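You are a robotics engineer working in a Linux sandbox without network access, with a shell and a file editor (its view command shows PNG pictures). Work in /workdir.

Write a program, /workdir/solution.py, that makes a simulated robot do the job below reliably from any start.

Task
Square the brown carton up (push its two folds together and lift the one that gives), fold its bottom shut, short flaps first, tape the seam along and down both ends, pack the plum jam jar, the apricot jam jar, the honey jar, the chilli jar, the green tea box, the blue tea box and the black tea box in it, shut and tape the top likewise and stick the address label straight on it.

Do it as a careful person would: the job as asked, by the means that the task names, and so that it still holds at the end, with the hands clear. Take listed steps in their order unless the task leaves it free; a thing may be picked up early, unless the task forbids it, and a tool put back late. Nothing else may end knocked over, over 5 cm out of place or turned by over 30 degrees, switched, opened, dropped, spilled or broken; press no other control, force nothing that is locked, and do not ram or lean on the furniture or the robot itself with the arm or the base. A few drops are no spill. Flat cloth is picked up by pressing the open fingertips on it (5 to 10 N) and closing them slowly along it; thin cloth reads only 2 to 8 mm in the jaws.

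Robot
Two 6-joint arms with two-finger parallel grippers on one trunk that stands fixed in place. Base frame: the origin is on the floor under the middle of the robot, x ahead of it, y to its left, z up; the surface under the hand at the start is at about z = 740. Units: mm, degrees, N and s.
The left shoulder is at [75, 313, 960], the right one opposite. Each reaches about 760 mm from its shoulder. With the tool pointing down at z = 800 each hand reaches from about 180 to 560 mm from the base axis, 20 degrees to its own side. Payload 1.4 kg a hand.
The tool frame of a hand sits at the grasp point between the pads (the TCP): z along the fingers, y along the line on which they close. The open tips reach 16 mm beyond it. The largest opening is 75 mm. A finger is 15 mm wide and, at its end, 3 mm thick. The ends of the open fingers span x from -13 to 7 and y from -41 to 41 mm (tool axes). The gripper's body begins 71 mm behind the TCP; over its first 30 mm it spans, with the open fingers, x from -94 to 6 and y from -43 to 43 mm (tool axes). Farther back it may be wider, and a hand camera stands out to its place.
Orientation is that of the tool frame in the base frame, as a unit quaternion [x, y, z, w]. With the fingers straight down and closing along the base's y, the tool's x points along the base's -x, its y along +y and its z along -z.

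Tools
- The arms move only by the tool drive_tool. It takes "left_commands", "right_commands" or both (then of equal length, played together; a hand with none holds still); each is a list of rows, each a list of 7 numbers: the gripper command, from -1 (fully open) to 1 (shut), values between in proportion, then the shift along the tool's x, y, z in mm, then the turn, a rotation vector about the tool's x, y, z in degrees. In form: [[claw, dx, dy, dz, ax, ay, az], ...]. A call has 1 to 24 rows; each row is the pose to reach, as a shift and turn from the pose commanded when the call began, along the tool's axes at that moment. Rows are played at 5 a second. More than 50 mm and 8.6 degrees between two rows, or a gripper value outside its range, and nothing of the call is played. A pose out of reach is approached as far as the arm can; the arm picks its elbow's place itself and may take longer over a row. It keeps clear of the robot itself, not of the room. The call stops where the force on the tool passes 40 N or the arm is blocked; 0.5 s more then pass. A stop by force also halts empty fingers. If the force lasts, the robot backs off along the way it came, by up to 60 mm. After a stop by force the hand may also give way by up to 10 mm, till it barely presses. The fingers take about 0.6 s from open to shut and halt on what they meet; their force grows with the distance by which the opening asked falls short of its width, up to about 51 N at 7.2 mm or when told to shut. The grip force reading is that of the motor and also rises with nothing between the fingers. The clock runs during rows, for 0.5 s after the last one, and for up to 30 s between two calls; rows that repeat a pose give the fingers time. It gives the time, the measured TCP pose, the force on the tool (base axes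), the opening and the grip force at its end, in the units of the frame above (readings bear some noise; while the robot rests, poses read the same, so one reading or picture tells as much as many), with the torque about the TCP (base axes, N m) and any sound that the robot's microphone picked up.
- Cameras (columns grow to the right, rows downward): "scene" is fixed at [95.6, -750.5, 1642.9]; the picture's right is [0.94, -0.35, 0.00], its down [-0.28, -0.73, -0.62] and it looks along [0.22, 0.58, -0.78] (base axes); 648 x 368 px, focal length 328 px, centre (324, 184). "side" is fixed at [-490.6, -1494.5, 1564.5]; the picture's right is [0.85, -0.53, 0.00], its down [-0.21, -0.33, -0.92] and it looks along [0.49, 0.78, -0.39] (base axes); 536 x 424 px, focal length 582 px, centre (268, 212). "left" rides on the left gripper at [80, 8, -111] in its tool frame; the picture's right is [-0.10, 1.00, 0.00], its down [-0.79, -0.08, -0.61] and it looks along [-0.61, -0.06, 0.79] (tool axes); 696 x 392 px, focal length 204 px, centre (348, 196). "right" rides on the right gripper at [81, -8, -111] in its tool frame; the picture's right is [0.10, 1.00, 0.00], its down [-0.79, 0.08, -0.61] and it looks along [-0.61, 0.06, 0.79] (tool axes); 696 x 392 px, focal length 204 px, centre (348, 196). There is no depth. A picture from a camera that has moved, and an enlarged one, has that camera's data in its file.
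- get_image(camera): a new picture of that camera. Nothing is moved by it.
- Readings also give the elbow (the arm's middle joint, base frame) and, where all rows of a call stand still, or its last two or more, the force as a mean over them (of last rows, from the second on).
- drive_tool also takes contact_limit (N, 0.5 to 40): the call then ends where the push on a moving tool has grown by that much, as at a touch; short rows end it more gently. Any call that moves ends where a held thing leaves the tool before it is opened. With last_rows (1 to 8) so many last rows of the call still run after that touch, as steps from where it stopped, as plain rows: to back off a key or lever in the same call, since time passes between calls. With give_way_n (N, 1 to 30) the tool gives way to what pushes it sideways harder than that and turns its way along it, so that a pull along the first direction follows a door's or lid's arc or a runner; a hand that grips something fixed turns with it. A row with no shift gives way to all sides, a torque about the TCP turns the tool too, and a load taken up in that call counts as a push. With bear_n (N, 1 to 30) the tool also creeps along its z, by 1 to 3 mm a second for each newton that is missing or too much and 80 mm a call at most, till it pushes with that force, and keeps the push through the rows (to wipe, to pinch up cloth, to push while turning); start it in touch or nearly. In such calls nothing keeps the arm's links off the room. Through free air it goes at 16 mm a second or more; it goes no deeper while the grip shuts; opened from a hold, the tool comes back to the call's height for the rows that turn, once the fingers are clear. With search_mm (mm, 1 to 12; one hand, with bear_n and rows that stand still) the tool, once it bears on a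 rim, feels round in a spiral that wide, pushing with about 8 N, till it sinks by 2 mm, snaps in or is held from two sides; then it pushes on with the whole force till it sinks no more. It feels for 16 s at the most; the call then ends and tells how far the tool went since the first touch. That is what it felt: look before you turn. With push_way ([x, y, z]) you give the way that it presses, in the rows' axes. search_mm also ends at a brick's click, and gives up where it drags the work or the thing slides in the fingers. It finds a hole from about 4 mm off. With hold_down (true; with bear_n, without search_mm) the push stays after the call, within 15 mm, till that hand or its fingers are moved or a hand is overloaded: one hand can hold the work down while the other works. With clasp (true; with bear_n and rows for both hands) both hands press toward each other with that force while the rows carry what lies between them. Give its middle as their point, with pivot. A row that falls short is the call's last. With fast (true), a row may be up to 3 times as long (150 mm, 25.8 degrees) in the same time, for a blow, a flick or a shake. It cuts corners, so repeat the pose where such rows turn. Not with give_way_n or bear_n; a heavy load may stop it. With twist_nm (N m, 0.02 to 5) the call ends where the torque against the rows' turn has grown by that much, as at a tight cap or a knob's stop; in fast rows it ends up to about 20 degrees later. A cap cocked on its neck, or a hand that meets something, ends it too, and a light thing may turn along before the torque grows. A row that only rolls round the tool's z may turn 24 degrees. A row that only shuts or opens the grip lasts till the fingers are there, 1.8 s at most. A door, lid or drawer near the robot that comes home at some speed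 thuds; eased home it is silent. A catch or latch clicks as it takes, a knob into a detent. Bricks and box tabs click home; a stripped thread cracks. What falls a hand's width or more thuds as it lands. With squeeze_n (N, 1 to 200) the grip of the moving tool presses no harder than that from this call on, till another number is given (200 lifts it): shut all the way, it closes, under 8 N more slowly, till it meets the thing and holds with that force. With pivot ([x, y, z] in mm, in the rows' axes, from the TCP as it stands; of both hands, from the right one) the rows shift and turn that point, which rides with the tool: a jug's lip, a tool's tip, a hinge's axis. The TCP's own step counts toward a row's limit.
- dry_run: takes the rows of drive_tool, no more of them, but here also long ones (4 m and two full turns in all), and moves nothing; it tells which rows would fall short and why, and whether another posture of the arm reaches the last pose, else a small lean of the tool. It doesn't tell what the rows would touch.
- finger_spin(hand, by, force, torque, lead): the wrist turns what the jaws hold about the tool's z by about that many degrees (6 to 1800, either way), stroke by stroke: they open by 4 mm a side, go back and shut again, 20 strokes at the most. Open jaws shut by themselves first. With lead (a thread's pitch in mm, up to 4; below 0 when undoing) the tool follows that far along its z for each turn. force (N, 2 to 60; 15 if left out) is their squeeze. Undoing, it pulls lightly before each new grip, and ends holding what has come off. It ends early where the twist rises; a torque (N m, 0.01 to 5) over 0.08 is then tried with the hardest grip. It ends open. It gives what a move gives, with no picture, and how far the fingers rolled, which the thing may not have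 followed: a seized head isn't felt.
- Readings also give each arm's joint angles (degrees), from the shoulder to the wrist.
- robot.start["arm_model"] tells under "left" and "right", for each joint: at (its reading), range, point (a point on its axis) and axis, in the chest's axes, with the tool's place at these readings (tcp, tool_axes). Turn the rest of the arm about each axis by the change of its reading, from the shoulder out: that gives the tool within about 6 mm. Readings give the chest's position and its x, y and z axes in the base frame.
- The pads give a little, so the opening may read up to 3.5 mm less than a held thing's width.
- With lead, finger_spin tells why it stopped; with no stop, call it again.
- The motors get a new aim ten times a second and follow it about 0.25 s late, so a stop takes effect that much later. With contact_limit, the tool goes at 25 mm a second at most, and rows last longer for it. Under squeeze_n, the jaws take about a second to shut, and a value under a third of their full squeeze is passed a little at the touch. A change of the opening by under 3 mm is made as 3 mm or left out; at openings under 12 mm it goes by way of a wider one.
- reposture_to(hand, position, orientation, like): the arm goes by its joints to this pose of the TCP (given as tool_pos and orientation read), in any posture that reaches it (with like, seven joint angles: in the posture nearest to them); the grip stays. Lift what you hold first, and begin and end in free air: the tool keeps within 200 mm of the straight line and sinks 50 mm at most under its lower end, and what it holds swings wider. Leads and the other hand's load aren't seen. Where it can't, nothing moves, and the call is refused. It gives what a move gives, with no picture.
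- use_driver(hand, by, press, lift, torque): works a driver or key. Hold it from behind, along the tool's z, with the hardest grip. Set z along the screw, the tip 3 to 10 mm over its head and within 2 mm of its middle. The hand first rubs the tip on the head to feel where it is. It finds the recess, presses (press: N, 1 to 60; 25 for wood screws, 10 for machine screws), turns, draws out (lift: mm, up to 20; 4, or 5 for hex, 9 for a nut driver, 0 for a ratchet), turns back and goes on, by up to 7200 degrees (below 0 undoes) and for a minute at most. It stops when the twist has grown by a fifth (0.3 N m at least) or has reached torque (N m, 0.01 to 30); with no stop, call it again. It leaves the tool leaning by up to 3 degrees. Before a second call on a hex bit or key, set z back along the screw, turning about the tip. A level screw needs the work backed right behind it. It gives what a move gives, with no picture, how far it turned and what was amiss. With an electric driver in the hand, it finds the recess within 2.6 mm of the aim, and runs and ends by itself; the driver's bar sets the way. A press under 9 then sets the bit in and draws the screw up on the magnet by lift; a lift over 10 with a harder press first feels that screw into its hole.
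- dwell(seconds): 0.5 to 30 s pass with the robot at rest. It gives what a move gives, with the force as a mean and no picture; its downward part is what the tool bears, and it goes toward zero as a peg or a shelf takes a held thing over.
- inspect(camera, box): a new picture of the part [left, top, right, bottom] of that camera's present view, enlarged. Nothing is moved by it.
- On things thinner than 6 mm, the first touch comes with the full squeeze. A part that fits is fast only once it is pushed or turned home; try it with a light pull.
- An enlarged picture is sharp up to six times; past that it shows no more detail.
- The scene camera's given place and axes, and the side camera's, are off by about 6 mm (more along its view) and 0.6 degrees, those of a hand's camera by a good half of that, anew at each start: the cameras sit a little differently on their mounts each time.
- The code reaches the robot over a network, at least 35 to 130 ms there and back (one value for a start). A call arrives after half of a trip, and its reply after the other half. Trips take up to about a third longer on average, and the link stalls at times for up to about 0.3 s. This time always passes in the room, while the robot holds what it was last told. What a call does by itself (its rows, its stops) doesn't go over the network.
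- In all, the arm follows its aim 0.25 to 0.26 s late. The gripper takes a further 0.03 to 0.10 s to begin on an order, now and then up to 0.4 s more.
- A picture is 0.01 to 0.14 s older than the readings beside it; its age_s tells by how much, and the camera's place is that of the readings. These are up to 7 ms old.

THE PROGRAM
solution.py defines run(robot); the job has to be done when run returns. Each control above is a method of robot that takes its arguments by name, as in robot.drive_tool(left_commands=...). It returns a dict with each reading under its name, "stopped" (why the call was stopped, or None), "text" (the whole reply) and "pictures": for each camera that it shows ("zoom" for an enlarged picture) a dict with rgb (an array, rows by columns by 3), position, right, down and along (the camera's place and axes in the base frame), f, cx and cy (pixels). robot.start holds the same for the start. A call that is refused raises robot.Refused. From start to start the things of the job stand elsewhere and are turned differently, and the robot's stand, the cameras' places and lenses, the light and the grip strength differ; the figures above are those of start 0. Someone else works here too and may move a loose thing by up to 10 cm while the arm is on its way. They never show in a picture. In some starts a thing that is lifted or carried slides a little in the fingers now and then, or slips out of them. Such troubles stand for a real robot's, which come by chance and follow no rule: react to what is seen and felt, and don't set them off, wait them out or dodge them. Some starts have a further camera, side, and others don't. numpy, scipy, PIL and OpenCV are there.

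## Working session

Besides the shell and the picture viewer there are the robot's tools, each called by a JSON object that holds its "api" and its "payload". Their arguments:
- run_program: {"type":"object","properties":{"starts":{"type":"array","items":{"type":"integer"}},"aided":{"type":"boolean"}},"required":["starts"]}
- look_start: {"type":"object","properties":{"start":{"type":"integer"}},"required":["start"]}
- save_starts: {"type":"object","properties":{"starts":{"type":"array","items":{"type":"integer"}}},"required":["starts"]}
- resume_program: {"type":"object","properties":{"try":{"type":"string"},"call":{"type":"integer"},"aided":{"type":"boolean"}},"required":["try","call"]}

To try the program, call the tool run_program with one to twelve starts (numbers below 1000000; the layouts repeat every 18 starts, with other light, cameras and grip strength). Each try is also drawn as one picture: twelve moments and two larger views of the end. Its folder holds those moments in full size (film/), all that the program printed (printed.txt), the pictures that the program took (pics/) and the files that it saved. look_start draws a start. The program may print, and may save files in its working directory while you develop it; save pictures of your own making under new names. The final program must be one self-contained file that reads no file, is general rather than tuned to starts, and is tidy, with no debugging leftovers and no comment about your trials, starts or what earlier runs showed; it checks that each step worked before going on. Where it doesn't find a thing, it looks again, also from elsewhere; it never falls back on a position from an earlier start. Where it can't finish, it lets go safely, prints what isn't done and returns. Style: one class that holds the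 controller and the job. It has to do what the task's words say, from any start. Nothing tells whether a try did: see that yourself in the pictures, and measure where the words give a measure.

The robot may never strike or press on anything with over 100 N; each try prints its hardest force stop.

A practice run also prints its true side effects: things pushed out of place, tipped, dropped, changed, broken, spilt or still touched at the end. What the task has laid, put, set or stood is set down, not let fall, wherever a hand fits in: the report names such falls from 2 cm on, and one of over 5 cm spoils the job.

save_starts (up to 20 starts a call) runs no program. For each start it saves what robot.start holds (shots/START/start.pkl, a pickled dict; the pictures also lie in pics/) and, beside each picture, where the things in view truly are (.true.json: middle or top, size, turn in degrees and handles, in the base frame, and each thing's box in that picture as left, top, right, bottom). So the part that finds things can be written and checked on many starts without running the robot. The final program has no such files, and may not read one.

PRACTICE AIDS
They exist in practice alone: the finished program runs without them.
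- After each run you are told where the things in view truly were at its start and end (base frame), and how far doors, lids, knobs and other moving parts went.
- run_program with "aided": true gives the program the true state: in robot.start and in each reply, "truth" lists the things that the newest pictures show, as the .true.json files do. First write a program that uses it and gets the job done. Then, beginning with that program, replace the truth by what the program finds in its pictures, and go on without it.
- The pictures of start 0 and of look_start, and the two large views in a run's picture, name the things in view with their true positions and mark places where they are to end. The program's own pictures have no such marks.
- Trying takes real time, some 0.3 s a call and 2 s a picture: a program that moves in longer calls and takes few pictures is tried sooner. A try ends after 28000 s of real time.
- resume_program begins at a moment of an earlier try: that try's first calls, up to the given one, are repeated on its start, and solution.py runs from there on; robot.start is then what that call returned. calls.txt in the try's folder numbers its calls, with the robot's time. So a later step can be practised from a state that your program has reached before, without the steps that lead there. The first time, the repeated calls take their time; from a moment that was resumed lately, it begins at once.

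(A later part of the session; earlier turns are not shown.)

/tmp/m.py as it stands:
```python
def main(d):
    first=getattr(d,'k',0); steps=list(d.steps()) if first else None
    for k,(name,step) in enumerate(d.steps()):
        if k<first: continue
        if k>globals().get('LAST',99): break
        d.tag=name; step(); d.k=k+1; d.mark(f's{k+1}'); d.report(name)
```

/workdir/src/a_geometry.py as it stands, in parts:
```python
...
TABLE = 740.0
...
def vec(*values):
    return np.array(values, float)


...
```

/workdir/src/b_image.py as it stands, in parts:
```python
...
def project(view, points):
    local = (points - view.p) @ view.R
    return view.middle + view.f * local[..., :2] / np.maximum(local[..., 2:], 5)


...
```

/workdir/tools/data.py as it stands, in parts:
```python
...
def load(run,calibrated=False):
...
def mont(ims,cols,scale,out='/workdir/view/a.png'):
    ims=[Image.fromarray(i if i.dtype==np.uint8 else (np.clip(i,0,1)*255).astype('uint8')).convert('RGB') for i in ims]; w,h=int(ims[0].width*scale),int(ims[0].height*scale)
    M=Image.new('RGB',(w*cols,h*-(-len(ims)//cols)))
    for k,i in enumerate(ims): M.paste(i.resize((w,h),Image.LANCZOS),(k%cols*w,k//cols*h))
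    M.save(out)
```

```bash
cd /workdir; cat src/h_tape.py src/i_label.py src/j_job.py src/z_run.py src/dev.py
```

```text
    # ------------------------------------------------------------ the tape gun

    def gun_room(self, places, grip):
        """The right hand's room at the gun's handle, for each place of the gun."""
        poses = [placed(grip, x, GUN_HEIGHT) for x in places]
        blocks = self.surroundings() + self.things(self.gun)
        return np.minimum(self.room(self.right, poses, blocks, 49),
                          self.room(self.right, [moved(pose, 45 * Z) for pose in poses], blocks, 49))

    def parking(self):
        """A place out of the way where the hand can take the gun by either grip."""
        places = vec(*product(range(200, 560, 20), range(-640, -200, 20), [*range(-140, -30, 10), *range(30, 141, 10)]))
        balls = gun_balls(places)
        free = np.min([gap(balls, block).min(1) for block in self.surroundings() + self.things(self.gun) + self.reserved()], 0)
        keep = self.on_table(balls[:, 4:], 15).all(1) & (free > 12)
        places, balls, free = places[keep], balls[keep], free[keep]
        room = np.min([free, self.gun_room(places, MOVING_GRIP), self.gun_room(places, TAPING_GRIP)], 0)
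        cost = 6 * ~self.on_table(balls, 0).all(1) + .01 * abs(places - self.gun.x) @ (1, 1, 2)
        best = np.argsort(cost - np.minimum(room, 28))[:200]
        room = np.minimum(room[best], self.apart(balls[best], self.swept(self.right)[None]).min(1))
        if room.max(initial=0) < 4:
            raise RuntimeError("there is no place for the tape gun")
        return places[best[(np.minimum(room, 28) - cost[best]).argmax()]]

    def take_gun(self, grip):
        arm, gun = self.right, self.gun
        was = gun.x
        hover = self.reachable(arm, backed(placed(grip, was, GUN_HEIGHT), 80, grip=60))
        self.move(arm, hover, hold=2)
        self.find_gun([self.photo(arm)])
        if length(gun.x[:2] - was[:2]) > 25:
            raise RuntimeError("the tape gun is not where it was")
        self.stay(arm, hover)
        pose = placed(grip, gun.x, GUN_HEIGHT)
        self.drive(arm, backed(pose, 40, grip=49), step=20, settle=1)
        self.take(arm, gun, pose, 23, 200, lambda: self.note_grip(grip))

    def lay_gun(self, x):
        arm, gun = self.right, self.gun
        self.move(arm, moved(placed(gun.grip, x, GUN_HEIGHT), 45 * Z), step=20)
        self.put(arm, placed(gun.grip, x, GUN_HEIGHT), 28)
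        gun.x = x

    def move_gun(self, x):
        """Lay the gun at a place, by a grip that the hand can reach at both ends."""
        grip = max((MOVING_GRIP, TAPING_GRIP), key=lambda grip: self.gun_room([self.gun.x, x], grip).min())
        self.take_gun(grip)
        self.lay_gun(x)
        self.find_gun([self.photo(self.right)])

    def return_gun(self):
        gun = self.gun
        for _ in range(3):
            if length(gun.x[:2] - gun.home[:2]) < 15 and abs(wrap(gun.x[2] - gun.home[2])) < 6:
                return
            self.move_gun(gun.home)
        raise RuntimeError("the tape gun doesn't stay in its place")

    def park_gun(self):
        """Lay the gun where it is out of the way and can be taken for taping, unless it lies so."""
        for _ in range(3):
            balls = gun_balls(self.gun.x[None])
            room = min(self.gun_room([self.gun.x], TAPING_GRIP)[0], self.apart(balls, self.swept(self.right)[None]).min(),
                       *[gap(balls, block).min() for block in self.reserved()])
            if room > 0:
                return
            self.move_gun(self.parking())

    def check_grip(self):
        """Measure how the gun lies in the fingers, from the outline of its roll."""
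        arm, gun = self.right, self.gun
        view = self.photo(arm)
        hand = self.true_pose(arm, view.q)

        def grip(x):
            return Pose(gun.grip.p + x[:3], Rotation.from_rotvec(x[3:], degrees=True).as_matrix() @ gun.grip.R)

        def shape(x):
            return [(GUN_ROLL - grip(x).p) @ grip(x).R @ hand.R.T + hand.p]

        best = max((fit([view], "tape", shape, vec(0, 0, 0, 0, pitch, 0), (5, 3, 5, 2, 7, 2), reaches=(22, 14, 8, 4, 3))
                    for pitch in (0, -7, 7)), key=lambda one: one.support)
        if best.support < .55:
            raise RuntimeError("the tape gun doesn't lie right in the hand")
        self.note_grip(grip(best.x))

    def note_grip(self, grip):
        self.gun.grip = grip
        self.carry(self.right, np.c_[(GUN_BALLS[:, :3] - grip.p) @ grip.R, GUN_BALLS[:, 3]], GUN_WEIGHT,
                   (GUN_CENTRE - grip.p) @ grip.R, (ROLLER - grip.p) @ grip.R)

    def ready_gun(self, height):
        """Bring the gun to the start of the seam."""
        self.park_gun()
        self.take_gun(TAPING_GRIP)
        self.site = (self.carton.x, height)
        self.approach(right=rolling(self.gun.grip, -200, 50, 85), step=20, hold=3)
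        self.check_grip()

    def tape(self, height):
        """Roll the tape up one end wall, along the seam and down the other, and cut it there."""
        arm, gun = self.right, self.gun

        def roll(*stages, **options):
            self.work(right=[rolling(gun.grip, *stage) for stage in stages], **{"step": 8, "hold": 1, **options})

        def roller():
            p, R = self.pose(arm)[:2]
            return (p + R @ arm.point - (*self.carton.x[:2], TABLE + height)) @ rot(Z, self.carton.x[2])

        self.attempt(self.ready_gun, [arm], height)
        roll((-175, -20, 92), (-150, -46, 94), step=20, settle=2)
        roll((-130, -46, 94), (-130, -46, 94, 6.5 * Y), (-130, -46, 94, 6.5 * Y), (-130, -10, 94, 6.5 * Y))
        for z in range(-5, 40, 5):
            roll((-130, z, 94, 2 * Y))
            if roller()[1] > -119:
                break
        roll((-112, 16, 92), (-110, 14, 92, -6.5 * Z), step=6)
        roll((-60, 14, 86, -8 * Z), (-15, 14, 84, -10 * Z))
        self.work([sweeping(FAR, 90), sweeping(FAR, 90, 0, 25), moved(anchoring(30), 25 * Y), anchoring(10)])
        self.work([anchoring(0), anchoring(0, 15)], step=8, hold=1)
        roll((60, 14, 62, -8 * Z), (108, 14, 45, -6.5 * Z), turn=3)
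        roll((112, 14, 42), (130, 14, 42), (138, 0, 42), (134, -10, 42))
        roll((131, -10, 42, -6.5 * Y), (131, -10, 42, -6.5 * Y), (131, -46, 40, -6.5 * Y))
        roll((131, -46, 58, -3 * Y), turn=3)
        roll((140, -50, 58), (180, -50, 58))
        roll((180, 50, 62), (60, 50, 80), (-170, 50, 90), step=20, hold=3)
        self.check_hold(arm)
        with suppress(RuntimeError):
            self.check_grip()
        self.work([anchoring(0), anchoring(40)])
        self.carton.maybe = [(carton_at(self.carton.x, 0, FLAP_STAGES[3]), self.carton.stance)]
        self.rest(self.left)
        self.lay_gun(gun.x)

    def check_tape(self, height):
        """Look from both ends for the strip: all along the seam, and down both end walls."""
        carton, views = self.carton, []
        spots = [(vec(0, y, height + 2), Z) for y in range(-100, 101, 25)]
        spots += [(vec(0, end * 123.5, height - down), end * Y) for end in (-1, 1) for down in (12, 28)]

        def shows(view, point, normal):
            points = place([point + np.outer((-45, -9, 9, 45), X)], carton.x)[0]
            pixels = project(view, points)
            red, _, blue = sample(view.colour, pixels).T + .01
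            return (unit(view.p - points[1]) @ rot(Z, carton.x[2]) @ normal > .15 and not sample(view.hidden, pixels, 1.0).any()
                    and (blue / red)[1:3].sum() < .82 * (blue / red)[::3].sum() and red[1:3].sum() > .7 * red[::3].sum())

        for count in (1, 2):
            for arm in (self.right, self.left):
                target, end = place([vec(0, -80 * arm.side, height - 10)], carton.x)[0], carton.x[2] - 90 * arm.side
                views += self.photos(arm, target, 280, count, rises=(30, 55), turns=(end - 46, end - 10), squint=45)
                self.rest(arm)
            self.find_carton(*self.arms, views=views)
            bare = [normal for point, normal in spots if not any(shows(view, point, normal) for view in views)]
            if len(bare) < 2 and all(normal is Z for normal in bare) and carton.x[6:].min() > 75:
                return
        raise RuntimeError("the tape is not all on")
    # ------------------------------------------------------------ the label

    def turn_for_label(self):
        """Slide the shut carton round until its seam runs across, clear of the gun's own place."""
        aside = max(-50, shifted(self.gun.home, 126, 28)[1] + 215)
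        goal = vec(max(420, self.table.near + 115), aside, 2)
        for _ in range(3):
            self.slide(goal, 60, 124, 30, 9, 0)
            if length(self.carton.x[:2] - goal[:2]) < 30 and abs(self.carton.x[2] - goal[2]) < 12:
                return
        raise RuntimeError("the carton doesn't slide into place")

    def take_label(self):
        arm, label = self.right, self.label
        self.find_label(self.views_of(label_shape(label.x)[0].mean(0), [arm], 2, 260, (55, 90)))
        was = label.x
        pitches = np.arange(35, 66, 5)
        room = self.room(arm, [placed(on_label(-39, 2, pitch), was, FEEDER_HEIGHT) for pitch in pitches], self.surroundings())
        pinch = on_label(-39, 2, pitches[np.minimum(room, 12).argmax()], 49)
        self.site = (was, FEEDER_HEIGHT)
        self.approach(right=moved(backed(pinch, 40), 70 * Z), hold=2)
        if not self.on_feeder():
            raise RuntimeError("the label is not where it was")
        self.work(right=backed(pinch, 40), settle=1)
        self.work(right=pinch, step=10, settle=2)
        self.jaws(arm, SHUT, 20)
        self.work(right=[moved(pinch, vec(x, 0, z), grip=SHUT) for x, z in ((-8, 15), (-15, 40), (-20, 90), (-20, 130))],
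                  step=10, hold=1)
        if self.on_feeder():
            raise RuntimeError("the right hand has missed the label")
        arm.held, arm.source, arm.girth = label, placed(pinch, *self.site), 0
        self.carry(arm, vec(*product((-25, 25), (0,), (25, 70, 110), (20,))))

    def on_feeder(self):
        """Whether the right hand's camera shows the label where it was found."""
        view = self.photo(self.right)
        pixels = project(view, place([vec(*product((0, 15, 30), (-15, 0, 15), (FEEDER_HEIGHT,)))], self.label.x)[0])
        return np.median(sample(look(view, "white"), pixels)) > .4

    def label_in_hand(self):
        """Hold the label over the carton, and measure how far to its side and how askew it hangs."""
        def shape(x):
            hanging = (LABEL @ rot(Z, x[2]).T + (39 + x[0], x[1], 0)) @ rot(Y, 44 + x[3]).T @ rot(X, x[4]).T
            return place([hanging + (-12, 0, 222.5 + x[5])], self.site[0])

        self.approach(right=on_label(-12, 120, 35), settle=1)
        end = self.site[0][2]
        views = self.photos(self.left, shape(np.zeros(6))[0].mean(0), 240, 2, rises=(40, 70), turns=(end - 40, end + 40))
        best = fit(views, "white", shape, np.zeros(6), (8, 8, 8, 8, 2, 5), reaches=(25, 16, 10, 6, 4))
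        return best.x[1:3] * (best.support > .7)

    def stick_label(self):
        """Lay the label's far end on the near flap, press it on, let go, and dab the rest down."""
        def held(x, z, grip=SHUT):
            return on_label(x, z, 35, grip, 39 * sin(askew) - aside, -askew)

        arm = self.right
        self.site = (shifted(self.carton.x, -42, 0, 90), 102.5)
        aside, askew = self.label_in_hand()
        self.approach(dabbing(120, 80))
        self.work(right=held(-12, 80), settle=2)
        self.work(right=held(-12, 64), step=5)
        self.work(right=[held(x, z) for x, z in ((-24, 45), (-32, 25), (-36, 12), (-38, 4))], step=8, hold=1)
        self.work(dabbing(45, 20), settle=1)
        self.work([dabbing(45, 0), dabbing(45, 0, 8)], step=8, hold=1)
        self.jaws(arm, 14)
        self.carry(arm)
        arm.held, self.label.stuck = None, True
        self.work(right=[backed(held(-38, 4, 14), back) for back in (15, 40)], step=6)
        self.work(right=moved(backed(held(-38, 4, 14), 100), 30 * Z))
        stops = 45, 20, -5, -28, -48
        for a, b in zip(stops, stops[1:]):
            self.work([dabbing(a, 0), dabbing(a, 12), dabbing(b, 12), dabbing(b, 0), dabbing(b, 0, 8)], step=10, hold=1)
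        self.work([dabbing(stops[-1], 0), dabbing(stops[-1], 70)])

    def label_carton(self):
        if not self.label.stuck:
            self.take_label()
            self.stick_label()
        self.rest(self.right, self.left)
        views = self.views_of(vec(*self.carton.x[:2], TABLE + 104), self.arms, 1, 300, (55, 85))
        self.find_carton(*self.arms, views=views)
        aim = shifted(self.carton.x, -42, 0, 90)
        found = search(views, "white", lambda x: place([LABEL + 104.5 * Z], x), aim, (15, 15, 10), (), 40, 16, 8)
        if found.support < .6 or abs(found.x[2] - aim[2]) > 8:
            raise RuntimeError("the label doesn't lie straight on the carton")

    # ------------------------------------------------------------ the job

    def recover(self, arms):
        """Free the hands after trouble: what they still hold goes back, what they lost is looked for."""
        for arm in arms:
            lost = arm.held if arm.held and self.width(arm) < arm.girth - 6 else None
            if lost:
                arm.held = None
                self.carry(arm)
            if not arm.held and self.width(arm) < 20:
                self.jaws(arm, 25)
            with suppress(RuntimeError):
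                self.drive(arm, self.reachable(arm, moved(backed(arm.aim, 25), 25 * Z)), step=15, hold=1)
            self.resume(arm)
            if arm.held:
                self.move(arm, self.reachable(arm, moved(arm.source, 45 * Z, grip=SHUT)), step=20)
                self.put(arm, arm.source, 22)
            elif lost is self.gun and lost:
                self.gun.x = vec(*arm.aim.p[:2], self.gun.x[2])
                self.find_gun(self.views_of(vec(*arm.aim.p[:2], TABLE), [arm], 3), 250)
            elif lost:
                self.forget(lost)
        carton = self.carton
        if len(arms) > 1 and carton and (carton.stance is BOTTOM_UP or carton.stance is UPRIGHT):
            carton.maybe += [(carton_at(carton.x, carton.x[3], flaps), carton.stance) for flaps in FLAP_STAGES]
        self.rest(*arms)

    def attempt(self, step, arms, *arguments):
        """Do a step; after trouble, free the given hands and try again. With both, the carton is measured anew."""
        for tries_left in range(4, -1, -1):
            try:
                if tries_left < 4:
                    self.recover(arms)
                    if len(arms) > 1:
                        self.find_carton(*arms, turn=48)
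                return step(*arguments)
            except RuntimeError as trouble:
                if not tries_left:
                    raise
                print(f"Trying again: {trouble}.")

    def open_carton(self, leans):
        self.attempt(self.park_gun, [self.right])
        self.rest(self.right)
        self.attempt(self.make_room, [self.left])
        self.square_up(leans)

    def seal(self, fold, height):
        fold()
        self.tape(height)
        self.check_tape(height)

    def run(self):
        steps = list(self.steps())
        try:
            self.survey()
            while steps:
                self.attempt(*steps[0][1:])
                del steps[0]
            print("The carton is packed, taped and labelled.")
        except RuntimeError as trouble:
            with suppress(RuntimeError):
                self.recover(self.arms)
            print(f"Stopped: {trouble}. Not done: {', '.join(step[0] for step in steps)}.")

    def steps(self):
        """The job's steps: what each is called, its method and arguments, and the hands that it needs."""
        both, right = self.arms, [self.right]
        yield "squaring the carton up", self.open_carton, both, cycle(((32, 1), (38, -4), (30, -3), (42, 1)))
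        yield "standing it bottom up", self.stand_bottom_up, both
        yield "shutting and taping the bottom", self.seal, both, self.fold_bottom, 187
        yield "turning it upright", self.turn_upright, both
        yield "sliding it to the goods", self.drag_to, both, "packing"
        yield "packing", self.pack, [self.left]
        yield "sliding it back", self.drag_to, both, "closing"
        yield "shutting and taping the top", self.seal, both, self.fold_top, 102.5
        yield "turning it for the label", self.turn_for_label, both
        yield "putting the tape gun back", self.return_gun, right
        yield "labelling", self.label_carton, both


def run(robot):
    Packer(robot).run()

# ================= development harness (not part of the final program)
import pickle, traceback
np.set_printoptions(precision=1, suppress=True, linewidth=200)
import io
CONST = [LYING, BOTTOM_UP, ON_END, UPRIGHT, *JAR, *TEA, MOVING_GRIP, TAPING_GRIP]
class Pk(pickle.Pickler):
    def persistent_id(s, o):
        for k, c in enumerate(CONST):
            if o is c: return k
        if isinstance(o, Pose): return ('Pose', tuple(o))
        if isinstance(o, Block): return ('Block', tuple(o))
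class Un(pickle.Unpickler):
    def persistent_load(s, i): return CONST[i] if isinstance(i, int) else globals()[i[0]](*i[1])
def dumps(o): b = io.BytesIO(); Pk(b).dump(o); return b.getvalue()
FITS = []; plain_fit = fit
def fit(*a, **k): FITS[:] = [plain_fit(*a, **k)]; return FITS[0]
class Dev(Packer):
    def __init__(s, robot, state=None):
        s.n = 0; s.truth = {}; s.shots = []; s.trace = []
        if state:
            d = Un(io.BytesIO(bytes.fromhex(state))).load(); s.__dict__.update(d); s.robot = robot; s.reply = robot.start; s.shots = []; s.trace = []
        else: super().__init__(robot)
        s.note(robot.start)
    def note(s, r):
        for t in r.get('truth') or []: s.truth[t['name']] = t
    def call(s, control, **kw):
        s.n += 1; r = super().call(control, **kw); s.note(r)
        if control in ('drive_tool', 'dwell', 'reposture_to'):
            fr = [f for f in traceback.extract_stack() if f.name not in ('go', 'work', 'drive', 'send', 'call', 'approach', 'roll', '<lambda>')]
            s.trace.append(dict(n=s.n, t=r['time'], where=f'{fr[-2].name}/{fr[-1].name}:{fr[-1].lineno}', moved=[a.name for a in s.arms if a.name + '_commands' in kw],
                                arms={a.name: dict(p=s.pose(a).p, R=s.pose(a).R, aim=tuple(a.aim), q=s.joints(a), F=r[a.name + '_wrist_force'], w=s.width(a), command=tuple(a.command)) for a in s.arms},
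                                truth={t['name']: {a: t[a] for a in ('centre', 'yaw', 'tilt', 'now', 'handles') if a in t} for t in r.get('truth') or []}, site=s.site, heard=[l for l in r['text'].split('\n') if l.startswith('heard')]))
            for l in r['text'].split('\n'):
                if l.strip() and not l.startswith(('left_', 'right_', 'chest', 'time', 'left joints', 'right joints', 'stops so far')) and l.replace('heard:', '').replace('rip', '').strip(', '): print('  ##', s.n, l[:200])
        return r
    def photo(s, arm):
        v = super().photo(arm)
        s.shots.append(dict(n=s.n, hand=arm.name, q=v.q, f=v.f, middle=v.middle, robot=[(a.name, q, w) for a, q, w in v.robot], errors=[a.errors.copy() for a in s.arms], tag=getattr(s, 'tag', ''),
                            truth={k: {a: t[a] for a in ('centre', 'top', 'yaw', 'tilt', 'now', 'handles') if a in t} for k, t in s.truth.items()}, fresh=[t['name'] for t in s.reply.get('truth') or []],
                            carton=s.carton and (s.carton.x, s.carton.stance and tuple(s.carton.stance)), table=s.table and dict(vars(s.table))))
        return v
    def mark(s, name):
        d = {k: v for k, v in vars(s).items() if k not in ('robot', 'reply', 'shots', 'trace')}
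        open(f'state_{name}.txt', 'w').write(f'{s.n} ' + dumps(d).hex())
    def save(s):
        pickle.dump(dict(trace=s.trace, shots=s.shots, camera=[tuple(a.camera[:2]) for a in s.arms], truth=s.truth), open('shots.pkl', 'wb'))
    def show(s, tag='', arms=None):
        for a in arms or s.arms:
            p, R = s.pose(a)[:2]
            print(f"[{s.n}] {tag} t={s.reply['time']:.0f} {a.name[0]} p={p} e={p - a.aim.p} r={rotvec(R @ a.aim.R.T)} F={vec(*s.reply[a.name + '_wrist_force'])} w={s.width(a)} q={s.joints(a).round().astype(int)}")
    def report(s, name):
        print(f"== {name}: n={s.n} t={s.reply['time']:.0f} shots={len(s.shots)}", flush=True)
    def true_carton(s):
        T = s.truth; c = lambda k: vec(*T[('brown carton ' + k).strip()]['centre'])
        try:
            m = (c('') + c('back wall')) / 2; u = c('left wall') - c('right wall')
            now = {k[13:].replace(' flap', '').replace('bottom', 'b').replace('top', 't').replace(' ', '')[:1] + k.split()[-2][0]: round(t['now']) for k, t in T.items() if k.endswith('flap')}
            return f"true {m.round()} yaw {wrap(heading(u) - 90, 180):.0f} wall {T['brown carton left wall']['now']:.0f} " + ' '.join(f'{k}{v}' for k, v in sorted(now.items(), key=lambda kv: kv[0][::-1]))
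        except KeyError: return ''
    def locate(s, thing, name, guesses, *a, **k):
        was = thing.x; r = super().locate(thing, name, guesses, *a, **k); T = s.truth; t = ''
        if thing is s.gun and 'red tape gun' in T: t = f"true {T['red tape gun']['handles'][0]} {T['red tape gun']['yaw']}"
        if thing is s.label and 'address label' in T: t = f"true {T['address label']['centre']} {T['address label']['yaw'] + 90}"
        if thing is s.carton: t = s.true_carton()
        if hasattr(thing, 'look'): t = s.true_good(thing.x)
        print(f"  [{s.n}|{len(s.shots)}] {getattr(thing, 'look', thing.name[4:])} {thing.x.round().astype(int)} d={(thing.x[:3] - was[:3]).round().astype(int)} s={thing.support:.2f} k={r}/{len(guesses)} {t}")
        return r
    def check_grip(s):
        try: super().check_grip()
        finally: print(f"  [{s.n}|{len(s.shots)}] grip roller {(ROLLER - s.gun.grip.p) @ s.gun.grip.R - (ROLLER - TAPING_GRIP.p) @ TAPING_GRIP.R} support {FITS[-1].support:.2f}")
    def label_in_hand(s):
        r = super().label_in_hand(); print(f"  [{s.n}|{len(s.shots)}] label in hand {FITS[-1].x} support {FITS[-1].support:.2f}"); return r
    def label_carton(s):
        try: super().label_carton()
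        finally: print('  label', FITS[-1].x, round(FITS[-1].support, 2), 'carton', s.carton.x[:3], s.truth.get('address label'))
    def attempt(s, step, *a):
        def guarded(*b):
            try: return step(*b)
            except RuntimeError as e:
                fr = [f for f in traceback.extract_tb(e.__traceback__) if f.name not in ('go', 'work', 'drive', 'send', 'call', 'guarded')]
                print(f"  !! [{s.n}|{len(s.shots)}] " + '/'.join(f'{f.name}:{f.lineno}' for f in fr[-4:])); s.troubles = getattr(s, 'troubles', 0) + 1
                if s.troubles > 12: raise SystemError('too many troubles')
                raise
        return super().attempt(guarded, *a)
    def true_good(s, x):
        G = [(length(vec(*t['centre'][:2]) - x[:2]), k, t) for k, t in s.truth.items() if k.endswith((' jar', 'tea box'))]
        if not G: return ''
        _, k, t = min(G, key=lambda g: g[0]); return f"{k.split()[0]} e={(x[:2] - t['centre'][:2]).round()} z={t['centre'][2]:.0f}" + (f" yaw e={wrap(x[2] - t['yaw'], 180):.0f}" if 'tea' in k else '') + (f" tilt {t['tilt']}" if t['tilt'] else '')
    def recover(s, arms):
        s.show('trouble'); s.mark(f't{s.n}'); super().recover(arms)
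    def survey(s):
        super().survey(); print('  table', vars(s.table), 'carton', s.carton.x, '|', '; '.join(s.true_good(g.x) for g in s.goods))
        for a in s.arms: print('  ', a.errors)
def run(robot):
    d = Dev(robot, globals().get('STATE'))
    try: main(d)
    except Exception: print(traceback.format_exc()[-1500:]); d.show('FAIL'); d.mark('fail')
    d.save(); print(' ' * 2500)
```

```bash
cd /workdir; ls runs | tail -14; ls runs/073_start55 runs/073_start55/film; ls runs/073_start55/pics | head; cat tools/ov.py; cat tools/m.py; cat tools/p.sh
```

```text
071_start53
072_start51
073_start54
073_start55
073_start56
073_start57
073_start58
073_start59
073_start60
073_start61
073_start62
073_start63
073_start64
073_start65
runs/073_start55:
calls.txt
film
film.png
pics
printed.txt
shots.pkl
solution.py
state_s1.txt
state_s10.txt
state_s11.txt
state_s12.txt
state_s2.txt
state_s3.txt
state_s4.txt
state_s5.txt
state_s6.txt
state_s7.txt
state_s8.txt
state_s9.txt
state_t324.txt

runs/073_start55/film:
00_0s.png
01_49s.png
02_90s.png
03_162s.png
04_263s.png
05_388s.png
06_615s.png
07_800s.png
08_994s.png
09_1227s.png
10_1438s.png
11_1694s.png
000_left.json
000_left.png
000_right.json
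000_right.png
000_scene.json
000_scene.png
000_side.json
000_side.png
004_left.json
004_left.png
from data import *
def draw(v,parts,color=(0,255,0),img=None,hid=True):
    img=np.ascontiguousarray(v.rgb.copy()) if img is None else img
    if hid: img[v.hidden>0]=(img[v.hidden>0]*.6+vec(0,0,100)).astype(np.uint8)
    for part in parts:
        if ((part-v.p)@v.R[:,2]).min()>5: cv2.polylines(img,[cv2.convexHull((project(v,part)*16).astype(np.int32))],True,color,1,cv2.LINE_AA,4)
    return img
def state(run,name):
    return Un(io.BytesIO(bytes.fromhex(open(f'/workdir/runs/{run}/state_{name}.txt').read().split()[1]))).load()
def main(d):
    first=getattr(d,'k',0); steps=[('survey',)]+list(d.steps())
    for k,(name,*step) in enumerate(steps):
        if k<first: continue
        if k>globals().get('LAST',99): break
        d.tag=name; d.attempt(*step) if step else d.survey(); d.k=k+1; d.mark(f's{k+1}'); d.report(name)
#!/bin/bash
# p.sh RUN [lines] : printed output of all starts of a run
for R in /workdir/runs/$1*; do echo "--- $(basename $R)"; grep -v '^ *$' $R/printed.txt | grep -v '^ *[~^]*$' | grep -v -e 'stops so far' -e '^  File' -e '^    ' | grep -E "${G:-.}" | cut -c1-${W:-230} | tail -${2:-40}; done
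```

View /workdir/runs/073_start56/film.png

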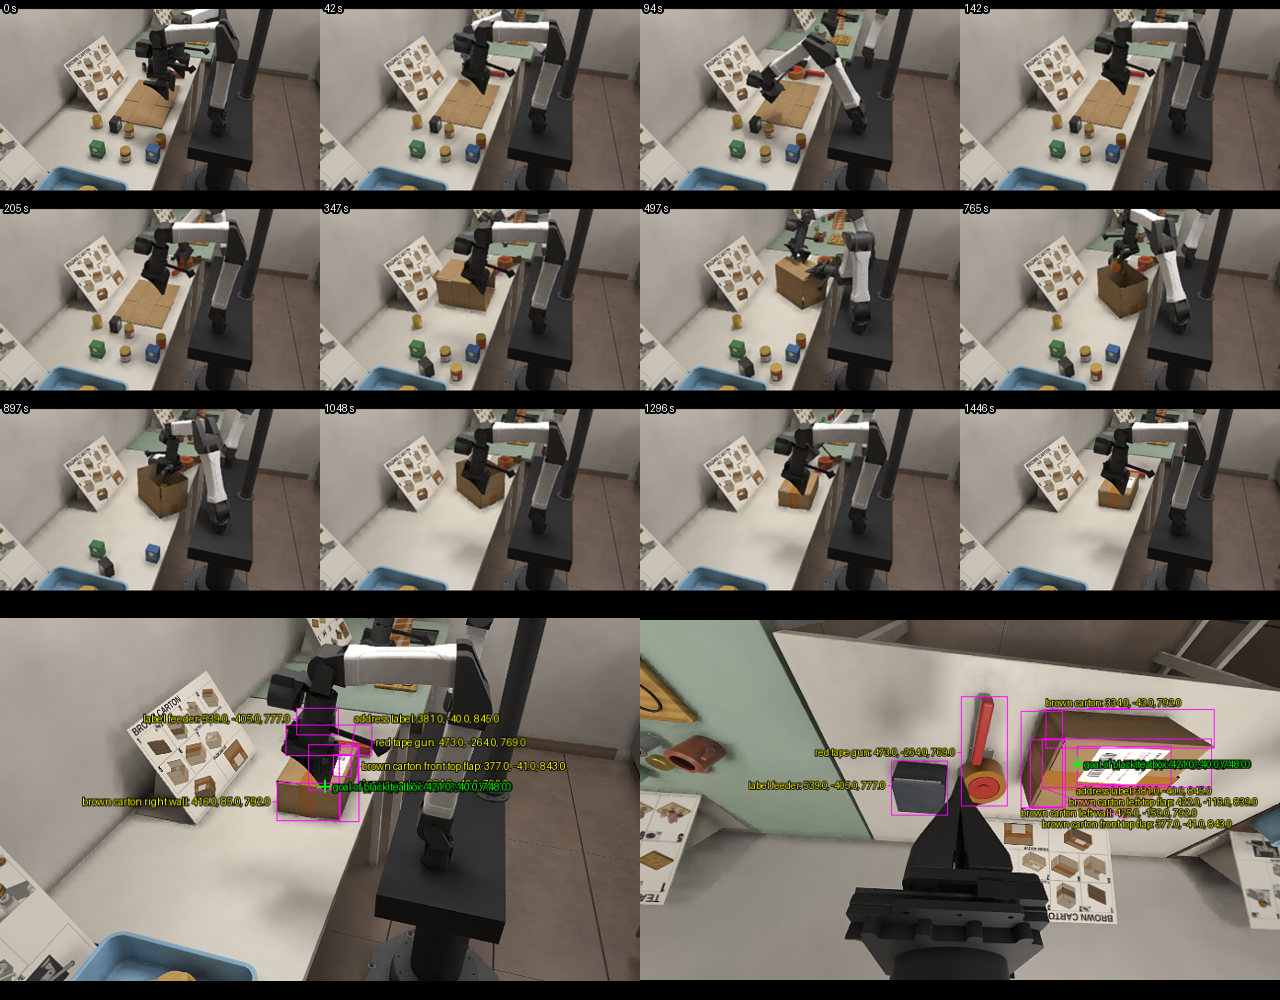

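```bash
cd /workdir; cat tools/data.py; G='label' W=260 tools/p.sh 073 5
```

```text
import sys,pickle,glob,numpy as np; sys.path.insert(0,'/workdir'); sys.path.insert(0,'/workdir/tools')
from fake import *
from PIL import Image
def load(run,calibrated=False):
    D=pickle.load(open(f'/workdir/runs/{run}/shots.pkl','rb')); files=[f for f in sorted(glob.glob(f'/workdir/runs/{run}/pics/*.png')) if '/000_' not in f]
    files=files[-len(D['shots']):]
    d=Dev(Fake(int(run.split('start')[1])%18)); d.truth=D['truth']
    for a,c in zip(d.arms,D['camera']): a.camera=Pose(*c)
    V=[]
    for s,f in zip(D['shots'],files):
        if calibrated:
            for a,e in zip(d.arms,s['errors']): a.errors=e
        v=SimpleNamespace(arm=getattr(d,s['hand']),q=s['q'],f=s['f'],middle=s['middle'],rgb=np.asarray(Image.open(f).convert('RGB')),robot=[(getattr(d,n),q,w) for n,q,w in s['robot']],tag=s['tag'],s=s,file=f)
        V.append(d.develop(d.aim_camera(v)))
    return d,V
def mont(ims,cols,scale,out='/workdir/view/a.png'):
    ims=[Image.fromarray(i if i.dtype==np.uint8 else (np.clip(i,0,1)*255).astype('uint8')).convert('RGB') for i in ims]; w,h=int(ims[0].width*scale),int(ims[0].height*scale)
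    M=Image.new('RGB',(w*cols,h*-(-len(ims)//cols)))
    for k,i in enumerate(ims): M.paste(i.resize((w,h),Image.LANCZOS),(k%cols*w,k//cols*h))
    M.save(out)
--- 073_start54
== turning it for the label: n=824 t=1693 shots=152
  [844|156] label [ 341 -594   -1] d=[-2 -1  0] s=0.60 k=0/1 true [339.0, -589.0, 815.0] -1.0
  [862|160] label in hand [-0.6 -5.  -4.   3.2  0.5 -0. ] support 0.91
  label [374.  -15.9  92.8] 0.54 carton [418.9 -51.6   1.3] {'name': 'address label', 'centre': [364.0, -47.0, 845.0], 'size': [76.0, 114.0, 0.0], 'yaw': 2.0, 'tilt': 0, 'foot_top_z': [845.0, 845.0]}
== labelling: n=885 t=1810 shots=162
--- 073_start55
== turning it for the label: n=727 t=1566 shots=110
  [750|114] label [ 366 -362   41] d=[-51 -12  40] s=0.95 k=0/1 true [360.0, -366.0, 815.0] 40.0
  [767|118] label in hand [  1.1 -13.   -1.3   2.4  -0.5   1.6] support 0.95
  label [377.7  -7.3  98.4] 0.62 carton [420.6   9.4   8.7] {'name': 'address label', 'centre': [371.0, 2.0, 845.0], 'size': [76.0, 114.0, 0.0], 'yaw': 8.0, 'tilt': 0, 'foot_top_z': [845.0, 845.0]}
== labelling: n=792 t=1694 shots=120
--- 073_start56
== turning it for the label: n=631 t=1301 shots=97
  [670|103] label [ 509 -402    1] d=[2 0 0] s=0.96 k=0/1 true [513.0, -405.0, 815.0] 0.0
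  [684|107] label in hand [-1.5  1.8 -0.1  1.8  0.1  2.2] support 0.89
  label [382.7 -53.8  92.4] 0.61 carton [421.2 -36.2   2.6] {'name': 'address label', 'centre': [381.0, -40.0, 845.0], 'size': [76.0, 114.0, 0.0], 'yaw': 2.0, 'tilt': 0, 'foot_top_z': [845.0, 845.0]}
== labelling: n=708 t=1446 shots=109
--- 073_start57
== turning it for the label: n=695 t=1435 shots=103
  [718|107] label [ 504 -463    9] d=[ 2 -1  0] s=0.95 k=0/1 true [502.0, -470.0, 815.0] 8.0
  [734|111] label in hand [-0.9  0.4 -0.   3.3 -1.   0.2] support 0.95
  label [372.4 -14.3  91.5] 0.53 carton [415.5 -50.3   1.5] {'name': 'address label', 'centre': [371.0, -55.0, 845.0], 'size': [76.0, 114.0, 0.0], 'yaw': 1.0, 'tilt': 0, 'foot_top_z': [845.0, 845.0]}
== labelling: n=760 t=1566 shots=113
--- 073_start58
== turning it for the label: n=864 t=1826 shots=130
  [903|136] label [ 573 -473  -19] d=[ 1 -5  0] s=0.95 k=0/1 true [575.0, -469.0, 815.0] -19.0
  [919|140] label in hand [-0.2  2.3 -0.1  1.8 -0.2  5.6] support 0.95
  label [376.8 -67.4  91.6] 0.58 carton [418.3 -50.6   1.8] {'name': 'address label', 'centre': [372.0, -53.0, 845.0], 'size': [76.0, 114.0, 0.0], 'yaw': 2.0, 'tilt': 0, 'foot_top_z': [845.0, 845.0]}
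== labelling: n=945 t=1973 shots=142
--- 073_start59
== turning it for the label: n=806 t=1670 shots=123
  [829|127] label [ 468 -425  -20] d=[ 1 -1  0] s=0.96 k=0/1 true [466.0, -423.0, 815.0] -20.0
  [845|131] label in hand [ 6.1 -2.1 -0.5 -1.1 -0.4  7.7] support 0.94
  label [374.1 -37.5  89.7] 0.48 carton [417.6 -27.6   1.7] {'name': 'address label', 'centre': [367.0, -22.0, 845.0], 'size': [76.0, 114.0, 0.0], 'yaw': 2.0, 'tilt': 0, 'foot_top_z': [845.0, 845.0]}
== labelling: n=868 t=1791 shots=133
--- 073_start60
== turning it for the label: n=650 t=1368 shots=105
  [672|109] label [ 394 -597   -1] d=[-2 -1  0] s=0.94 k=0/1 true [400.0, -599.0, 815.0] -2.0
  [690|113] label in hand [1.5 3.3 0.  0.3 0.5 4.9] support 0.93
  label [382.  -16.3  90.9] 0.55 carton [421.6 -51.    0.8] {'name': 'address label', 'centre': [387.0, -49.0, 845.0], 'size': [76.0, 114.0, 0.0], 'yaw': 0.0, 'tilt': 0, 'foot_top_z': [845.0, 845.0]}
== labelling: n=716 t=1504 shots=115
--- 073_start61
  [81|33] label [ 440 -493   36] d=[ -5 -43  36] s=0.96 k=0/1 true [443.0, -494.0, 815.0] 35.0
--- 073_start62
  [82|33] label [ 541 -546  -34] d=[ 51 -46 -34] s=0.95 k=0/1 true [558.0, -545.0, 815.0] -34.0
--- 073_start63
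== turning it for the label: n=852 t=1758 shots=128
  [889|134] label [ 519 -489   27] d=[ 3 -5  0] s=0.96 k=0/1 true [540.0, -483.0, 815.0] 27.0
  [906|138] label in hand [ 0.8 -1.2 -1.8  2.6  0.3  0.1] support 0.95
  label [380.9 -78.9  92.8] 0.52 carton [422.4 -47.2   2.3] {'name': 'address label', 'centre': [392.0, -46.0, 845.0], 'size': [76.0, 114.0, 0.0], 'yaw': 3.0, 'tilt': 0, 'foot_top_z': [845.0, 845.0]}
== labelling: n=930 t=1888 shots=140
--- 073_start64
== turning it for the label: n=784 t=1611 shots=116
  [805|120] label [ 555 -428   -9] d=[ 3 -2  0] s=0.95 k=0/1 true [561.0, -427.0, 815.0] -9.0
  [821|124] label in hand [-6.6  4.7  0.6  1.8 -0.7  1.2] support 0.91
  label [380.9 -42.2  93.2] 0.6 carton [420.  -23.3   2.4] {'name': 'address label', 'centre': [382.0, -28.0, 845.0], 'size': [76.0, 114.0, 0.0], 'yaw': 3.0, 'tilt': 0, 'foot_top_z': [845.0, 845.0]}
== labelling: n=845 t=1730 shots=126
--- 073_start65
== turning it for the label: n=624 t=1312 shots=99
  [645|103] label [ 400 -451    1] d=[0 0 0] s=0.96 k=0/1 true [413.0, -455.0, 815.0] 0.0
  [660|107] label in hand [ 4.9  2.4 -0.6  2.6 -0.   3.8] support 0.87
  label [376.8 -58.1  92.7] 0.59 carton [418.7 -48.4   2.6] {'name': 'address label', 'centre': [384.0, -48.0, 845.0], 'size': [76.0, 114.0, 0.0], 'yaw': 2.0, 'tilt': 0, 'foot_top_z': [845.0, 845.0]}
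== labelling: n=683 t=1429 shots=109
```

```bash
cd /workdir; G='!!|Trying|##|grip roller' W=170 tools/p.sh 073 30 | grep -v "heard: snap" | head -150
```

```text
--- 073_start54
  ## 164 stopped in row 14 (left hand): the force on the tool passed its limit at 40 N (the readings are from after the stop); the commanded pose is now the measured one
  !! [164|43] open_carton:1998/square_up:1454
Trying again: stopped in row 14 (left hand): the force on the tool passed its limit at 40 N (the readings are from after the stop); the commanded pose is now the measured
  !! [244|67] square_up:1436/find_carton:1157/locate:2093/locate:1132
Trying again: the carton is not to be seen.
  ## 295 the left forearm leant on something, up to 7 N
  ## 296 the left forearm leant on something, up to 7 N
  [398|93] grip roller [ 0.9  3.6 -0.9] support 0.94
  [420|94] grip roller [ 1.6  4.3 -3.3] support 0.94
  ## 465 left hand out of reach, approached as far as the arm can: row 5 (row 5: the arm would meet the robot's body; short by 21.0 mm and 0.0 degrees)
  !! [465|102] turn_upright:1556/tumble:1489/clasp:1475
Trying again: left hand out of reach, approached as far as the arm can: row 5 (row 5: the arm would meet the robot's body; short by 21.0 mm and 0.0 degrees).
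  ## 467 left hand out of reach, approached as far as the arm can: row 1 (row 1: the arm would meet the robot's body; short by 17.0 mm and 1.0 degrees)
  [749|139] grip roller [0.1 3.5 1.7] support 0.94
  ## 753 heard: rip, snap, rip, rip
  [772|140] grip roller [ 1.2  4.2 -2.7] support 0.94
--- 073_start55
  [272|55] grip roller [-5.4  1.8 26.2] support 0.90
  [294|56] grip roller [-1.4  3.3 21.3] support 0.90
  !! [324|62] seal:2003/check_tape:1865
Trying again: the tape is not all on.
  [364|68] grip roller [0.1 1.7 0.1] support 0.95
  [385|69] grip roller [3.7 2.6 2.5] support 0.86
  [661|101] grip roller [-0.2  1.9 14.9] support 0.92
  [683|102] grip roller [ 0.6  2.7 11.3] support 0.90
--- 073_start56
  [242|51] grip roller [-1.1  3.   1.5] support 0.92
  [263|52] grip roller [-0.5  4.1 -2.2] support 0.90
  [570|88] grip roller [-3.2  3.5  0.9] support 0.92
  [590|89] grip roller [0.3 3.3 4.3] support 0.88
--- 073_start57
  ## 168 the left forearm leant on something, up to 8 N
  ## 169 the left forearm leant on something, up to 5 N
  ## 170 the left forearm leant on something, up to 5 N
  [300|57] grip roller [ 0.6  2.6 -0.4] support 0.90
  [323|58] grip roller [ 1.   2.6 -1.3] support 0.86
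  [630|94] grip roller [ 0.2  2.3 -0. ] support 0.90
  ## 634 heard: rip, snap, rip
  [653|95] grip roller [ 0.8  3.1 -3.4] support 0.86
--- 073_start58
  !! [112|39] take_good:1298/check_good:1312/locate:2093/locate:1132
Trying again: a good is not to be seen.
  ## 142 the left forearm leant on something, up to 12 N
  ## 143 the left forearm leant on something, up to 11 N
  ## 144 the left forearm leant on something, up to 11 N
  [288|60] grip roller [-2.5  1.5  2.7] support 0.94
  [310|61] grip roller [-2.1  0.9  2.9] support 0.93
  !! [339|67] seal:2003/check_tape:1865
Trying again: the tape is not all on.
  [376|73] grip roller [ 1.3  0.8 -1. ] support 0.95
  [398|74] grip roller [ 1.3  1.2 -0.1] support 0.95
  [711|108] grip roller [-1.7  0.8  2.7] support 0.94
  [732|109] grip roller [-1.4  1.4  2.9] support 0.94
  !! [760|115] seal:2003/check_tape:1865
Trying again: the tape is not all on.
  [801|121] grip roller [-4.8  0.5 13.7] support 0.95
  [822|122] grip roller [-4.1  1.3 12.6] support 0.89
--- 073_start59
  [242|51] grip roller [-1.5  2.6  1.7] support 0.88
  [263|52] grip roller [-1.2  3.1  0.5] support 0.90
  !! [292|58] seal:2003/check_tape:1865
Trying again: the tape is not all on.
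  [347|66] grip roller [-1.8  2.   0.4] support 0.89
  [367|67] grip roller [-1.9  3.1  1.2] support 0.88
  !! [396|73] seal:2003/check_tape:1865
Trying again: the tape is not all on.
  [435|79] grip roller [-3.3  3.5  2.5] support 0.89
  [458|80] grip roller [-3.1  3.4  1.2] support 0.88
  [743|114] grip roller [-1.1  2.6  1.5] support 0.89
  ## 746 heard: rip, snap, rip
  [765|115] grip roller [-1.1  2.9  2. ] support 0.88
--- 073_start60
  ## 186 the left forearm leant on something, up to 7 N
  ## 187 the left forearm leant on something, up to 6 N
  ## 188 the left forearm leant on something, up to 6 N
  [281|62] grip roller [-7.2  2.6  8.5] support 0.94
  [303|63] grip roller [-7.   3.5  8.5] support 0.94
  [598|100] grip roller [-2.5  3.7  4.9] support 0.94
  ## 600 heard: rip, snap, rip
  [619|101] grip roller [-1.5  4.   3.1] support 0.93
--- 073_start61
  [298|56] grip roller [-3.8  2.1  4.7] support 0.91
  !! [326|62] seal:2003/check_tape:1865
Trying again: the tape is not all on.
  [365|68] grip roller [-6.5  0.5  7.6] support 0.91
  [386|69] grip roller [-6.8  1.8  7.8] support 0.89
  ## 579 heard: thud
  ## 579 stopped in row 8 (left hand): the held thing left the tool; the commanded pose is now the measured one
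  !! [579|95] pack_next:1391/move:928
Trying again: stopped in row 8 (left hand): the held thing left the tool; the commanded pose is now the measured one.
  !! [627|102] pack_next:1377/set_aside:1345
Trying again: there is no way to move a good.
  !! [630|102] pack_next:1377/set_aside:1345
Trying again: there is no way to move a good.
  !! [634|102] pack_next:1377/set_aside:1345
Trying again: there is no way to move a good.
  !! [638|102] pack_next:1377/set_aside:1345
Trying again: there is no way to move a good.
  !! [642|102] pack_next:1377/set_aside:1345
  !! [642|102] attempt:2116/attempt:1988/pack_next:1377/set_aside:1345
Trying again: there is no way to move a good.
  !! [646|102] pack_next:1377/set_aside:1345
Trying again: there is no way to move a good.
  !! [650|102] pack_next:1377/set_aside:1345
Trying again: there is no way to move a good.
  !! [654|102] pack_next:1377/set_aside:1345
Trying again: there is no way to move a good.
  !! [658|102] pack_next:1377/set_aside:1345
Trying again: there is no way to move a good.
  !! [662|102] pack_next:1377/set_aside:1345
--- 073_start62
  !! [110|39] take_good:1298/check_good:1312/locate:2093/locate:1132
Trying again: a good is not to be seen.
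  ## 157 the left forearm leant on something, up to 6 N
  ## 158 the left forearm leant on something, up to 6 N
  ## 256 stopped in row 5 (left hand): the held thing left the tool; the commanded pose is now the measured one
  !! [256|56] seal:2001/fold_bottom:1675
Trying again: stopped in row 5 (left hand): the held thing left the tool; the commanded pose is now the measured one.
  [315|62] grip roller [-0.2 -0.6  1.9] support 0.92
  [336|63] grip roller [2.5 0.2 4.5] support 0.91
  !! [365|69] seal:2003/check_tape:1865
Trying again: the tape is not all on.
  [402|75] grip roller [-1.1 -0.  12. ] support 0.91
  [423|76] grip roller [-1.3  1.6 11.1] support 0.90
  ## 426 heard: thud
  ## 426 stopped in row 5 (right hand): the held thing left the tool; the commanded pose is now the measured one
  !! [426|76] seal:2002/tape:1841/lay_gun:1747/move:928
Trying again: stopped in row 5 (right hand): the held thing left the tool; the commanded pose is now the measured one.
Trying again: the tape gun is not to be seen.
  !! [498|98] take_gun:1737/find_gun:1144/locate:2093/locate:1132
Trying again: the tape gun is not to be seen.
  !! [519|106] take_gun:1737/find_gun:1144/locate:2093/locate:1132
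Trying again: the tape gun is not to be seen.
  !! [544|114] take_gun:1737/find_gun:1144/locate:2093/locate:1132
Trying again: the tape gun is not to be seen.
  !! [567|122] take_gun:1737/find_gun:1144/locate:2093/locate:1132
Trying again: the tape gun is not to be seen.
  !! [591|130] take_gun:1737/find_gun:1144/locate:2093/locate:1132
  !! [591|130] take_gun:1737/find_gun:1144/locate:2093/locate:1132
--- 073_start63
  ## 145 the left forearm leant on something, up to 5 N
  ## 146 the left forearm leant on something, up to 8 N
  ## 147 the left forearm leant on something, up to 8 N
  !! [183|51] stand_bottom_up:1520
Trying again: the carton doesn't stand up.
  [280|61] grip roller [-3.9  1.3  5.9] support 0.94
  [304|62] grip roller [-3.6  2.4  5.1] support 0.95
  ## 307 stopped in row 24 (right hand): the arm was blocked; the commanded pose is now the measured one
  !! [307|62] seal:2002/tape:1841/lay_gun:1747/move:928
```

```bash
cd /workdir/tools; cat > /tmp/ct.py <<'E'
import sys; sys.path.insert(0,'/workdir/tools')
from ov import *
ims=[]
for a in sys.argv[1:]:
    run,n=a.split('|'); n=int(n); d,V=load('073_start'+run,True)
    for v in V[n-6:n]:
        x,st=v.s['carton']; h=187 if st[2]>100 else 102.5
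        c=project(v,vec(x[0],x[1],TABLE+h-20)); i,j=int(np.clip(c[0]-130,0,696-260)),int(np.clip(c[1]-100,0,392-200))
        ims.append(np.ascontiguousarray(v.rgb[j:j+200,i:i+260]))
mont(ims,6,1.0)
E
python /tmp/ct.py '55|62' '58|67' '58|115' '59|58' '59|73' '61|62' && echo ok
```

```text
ok
```

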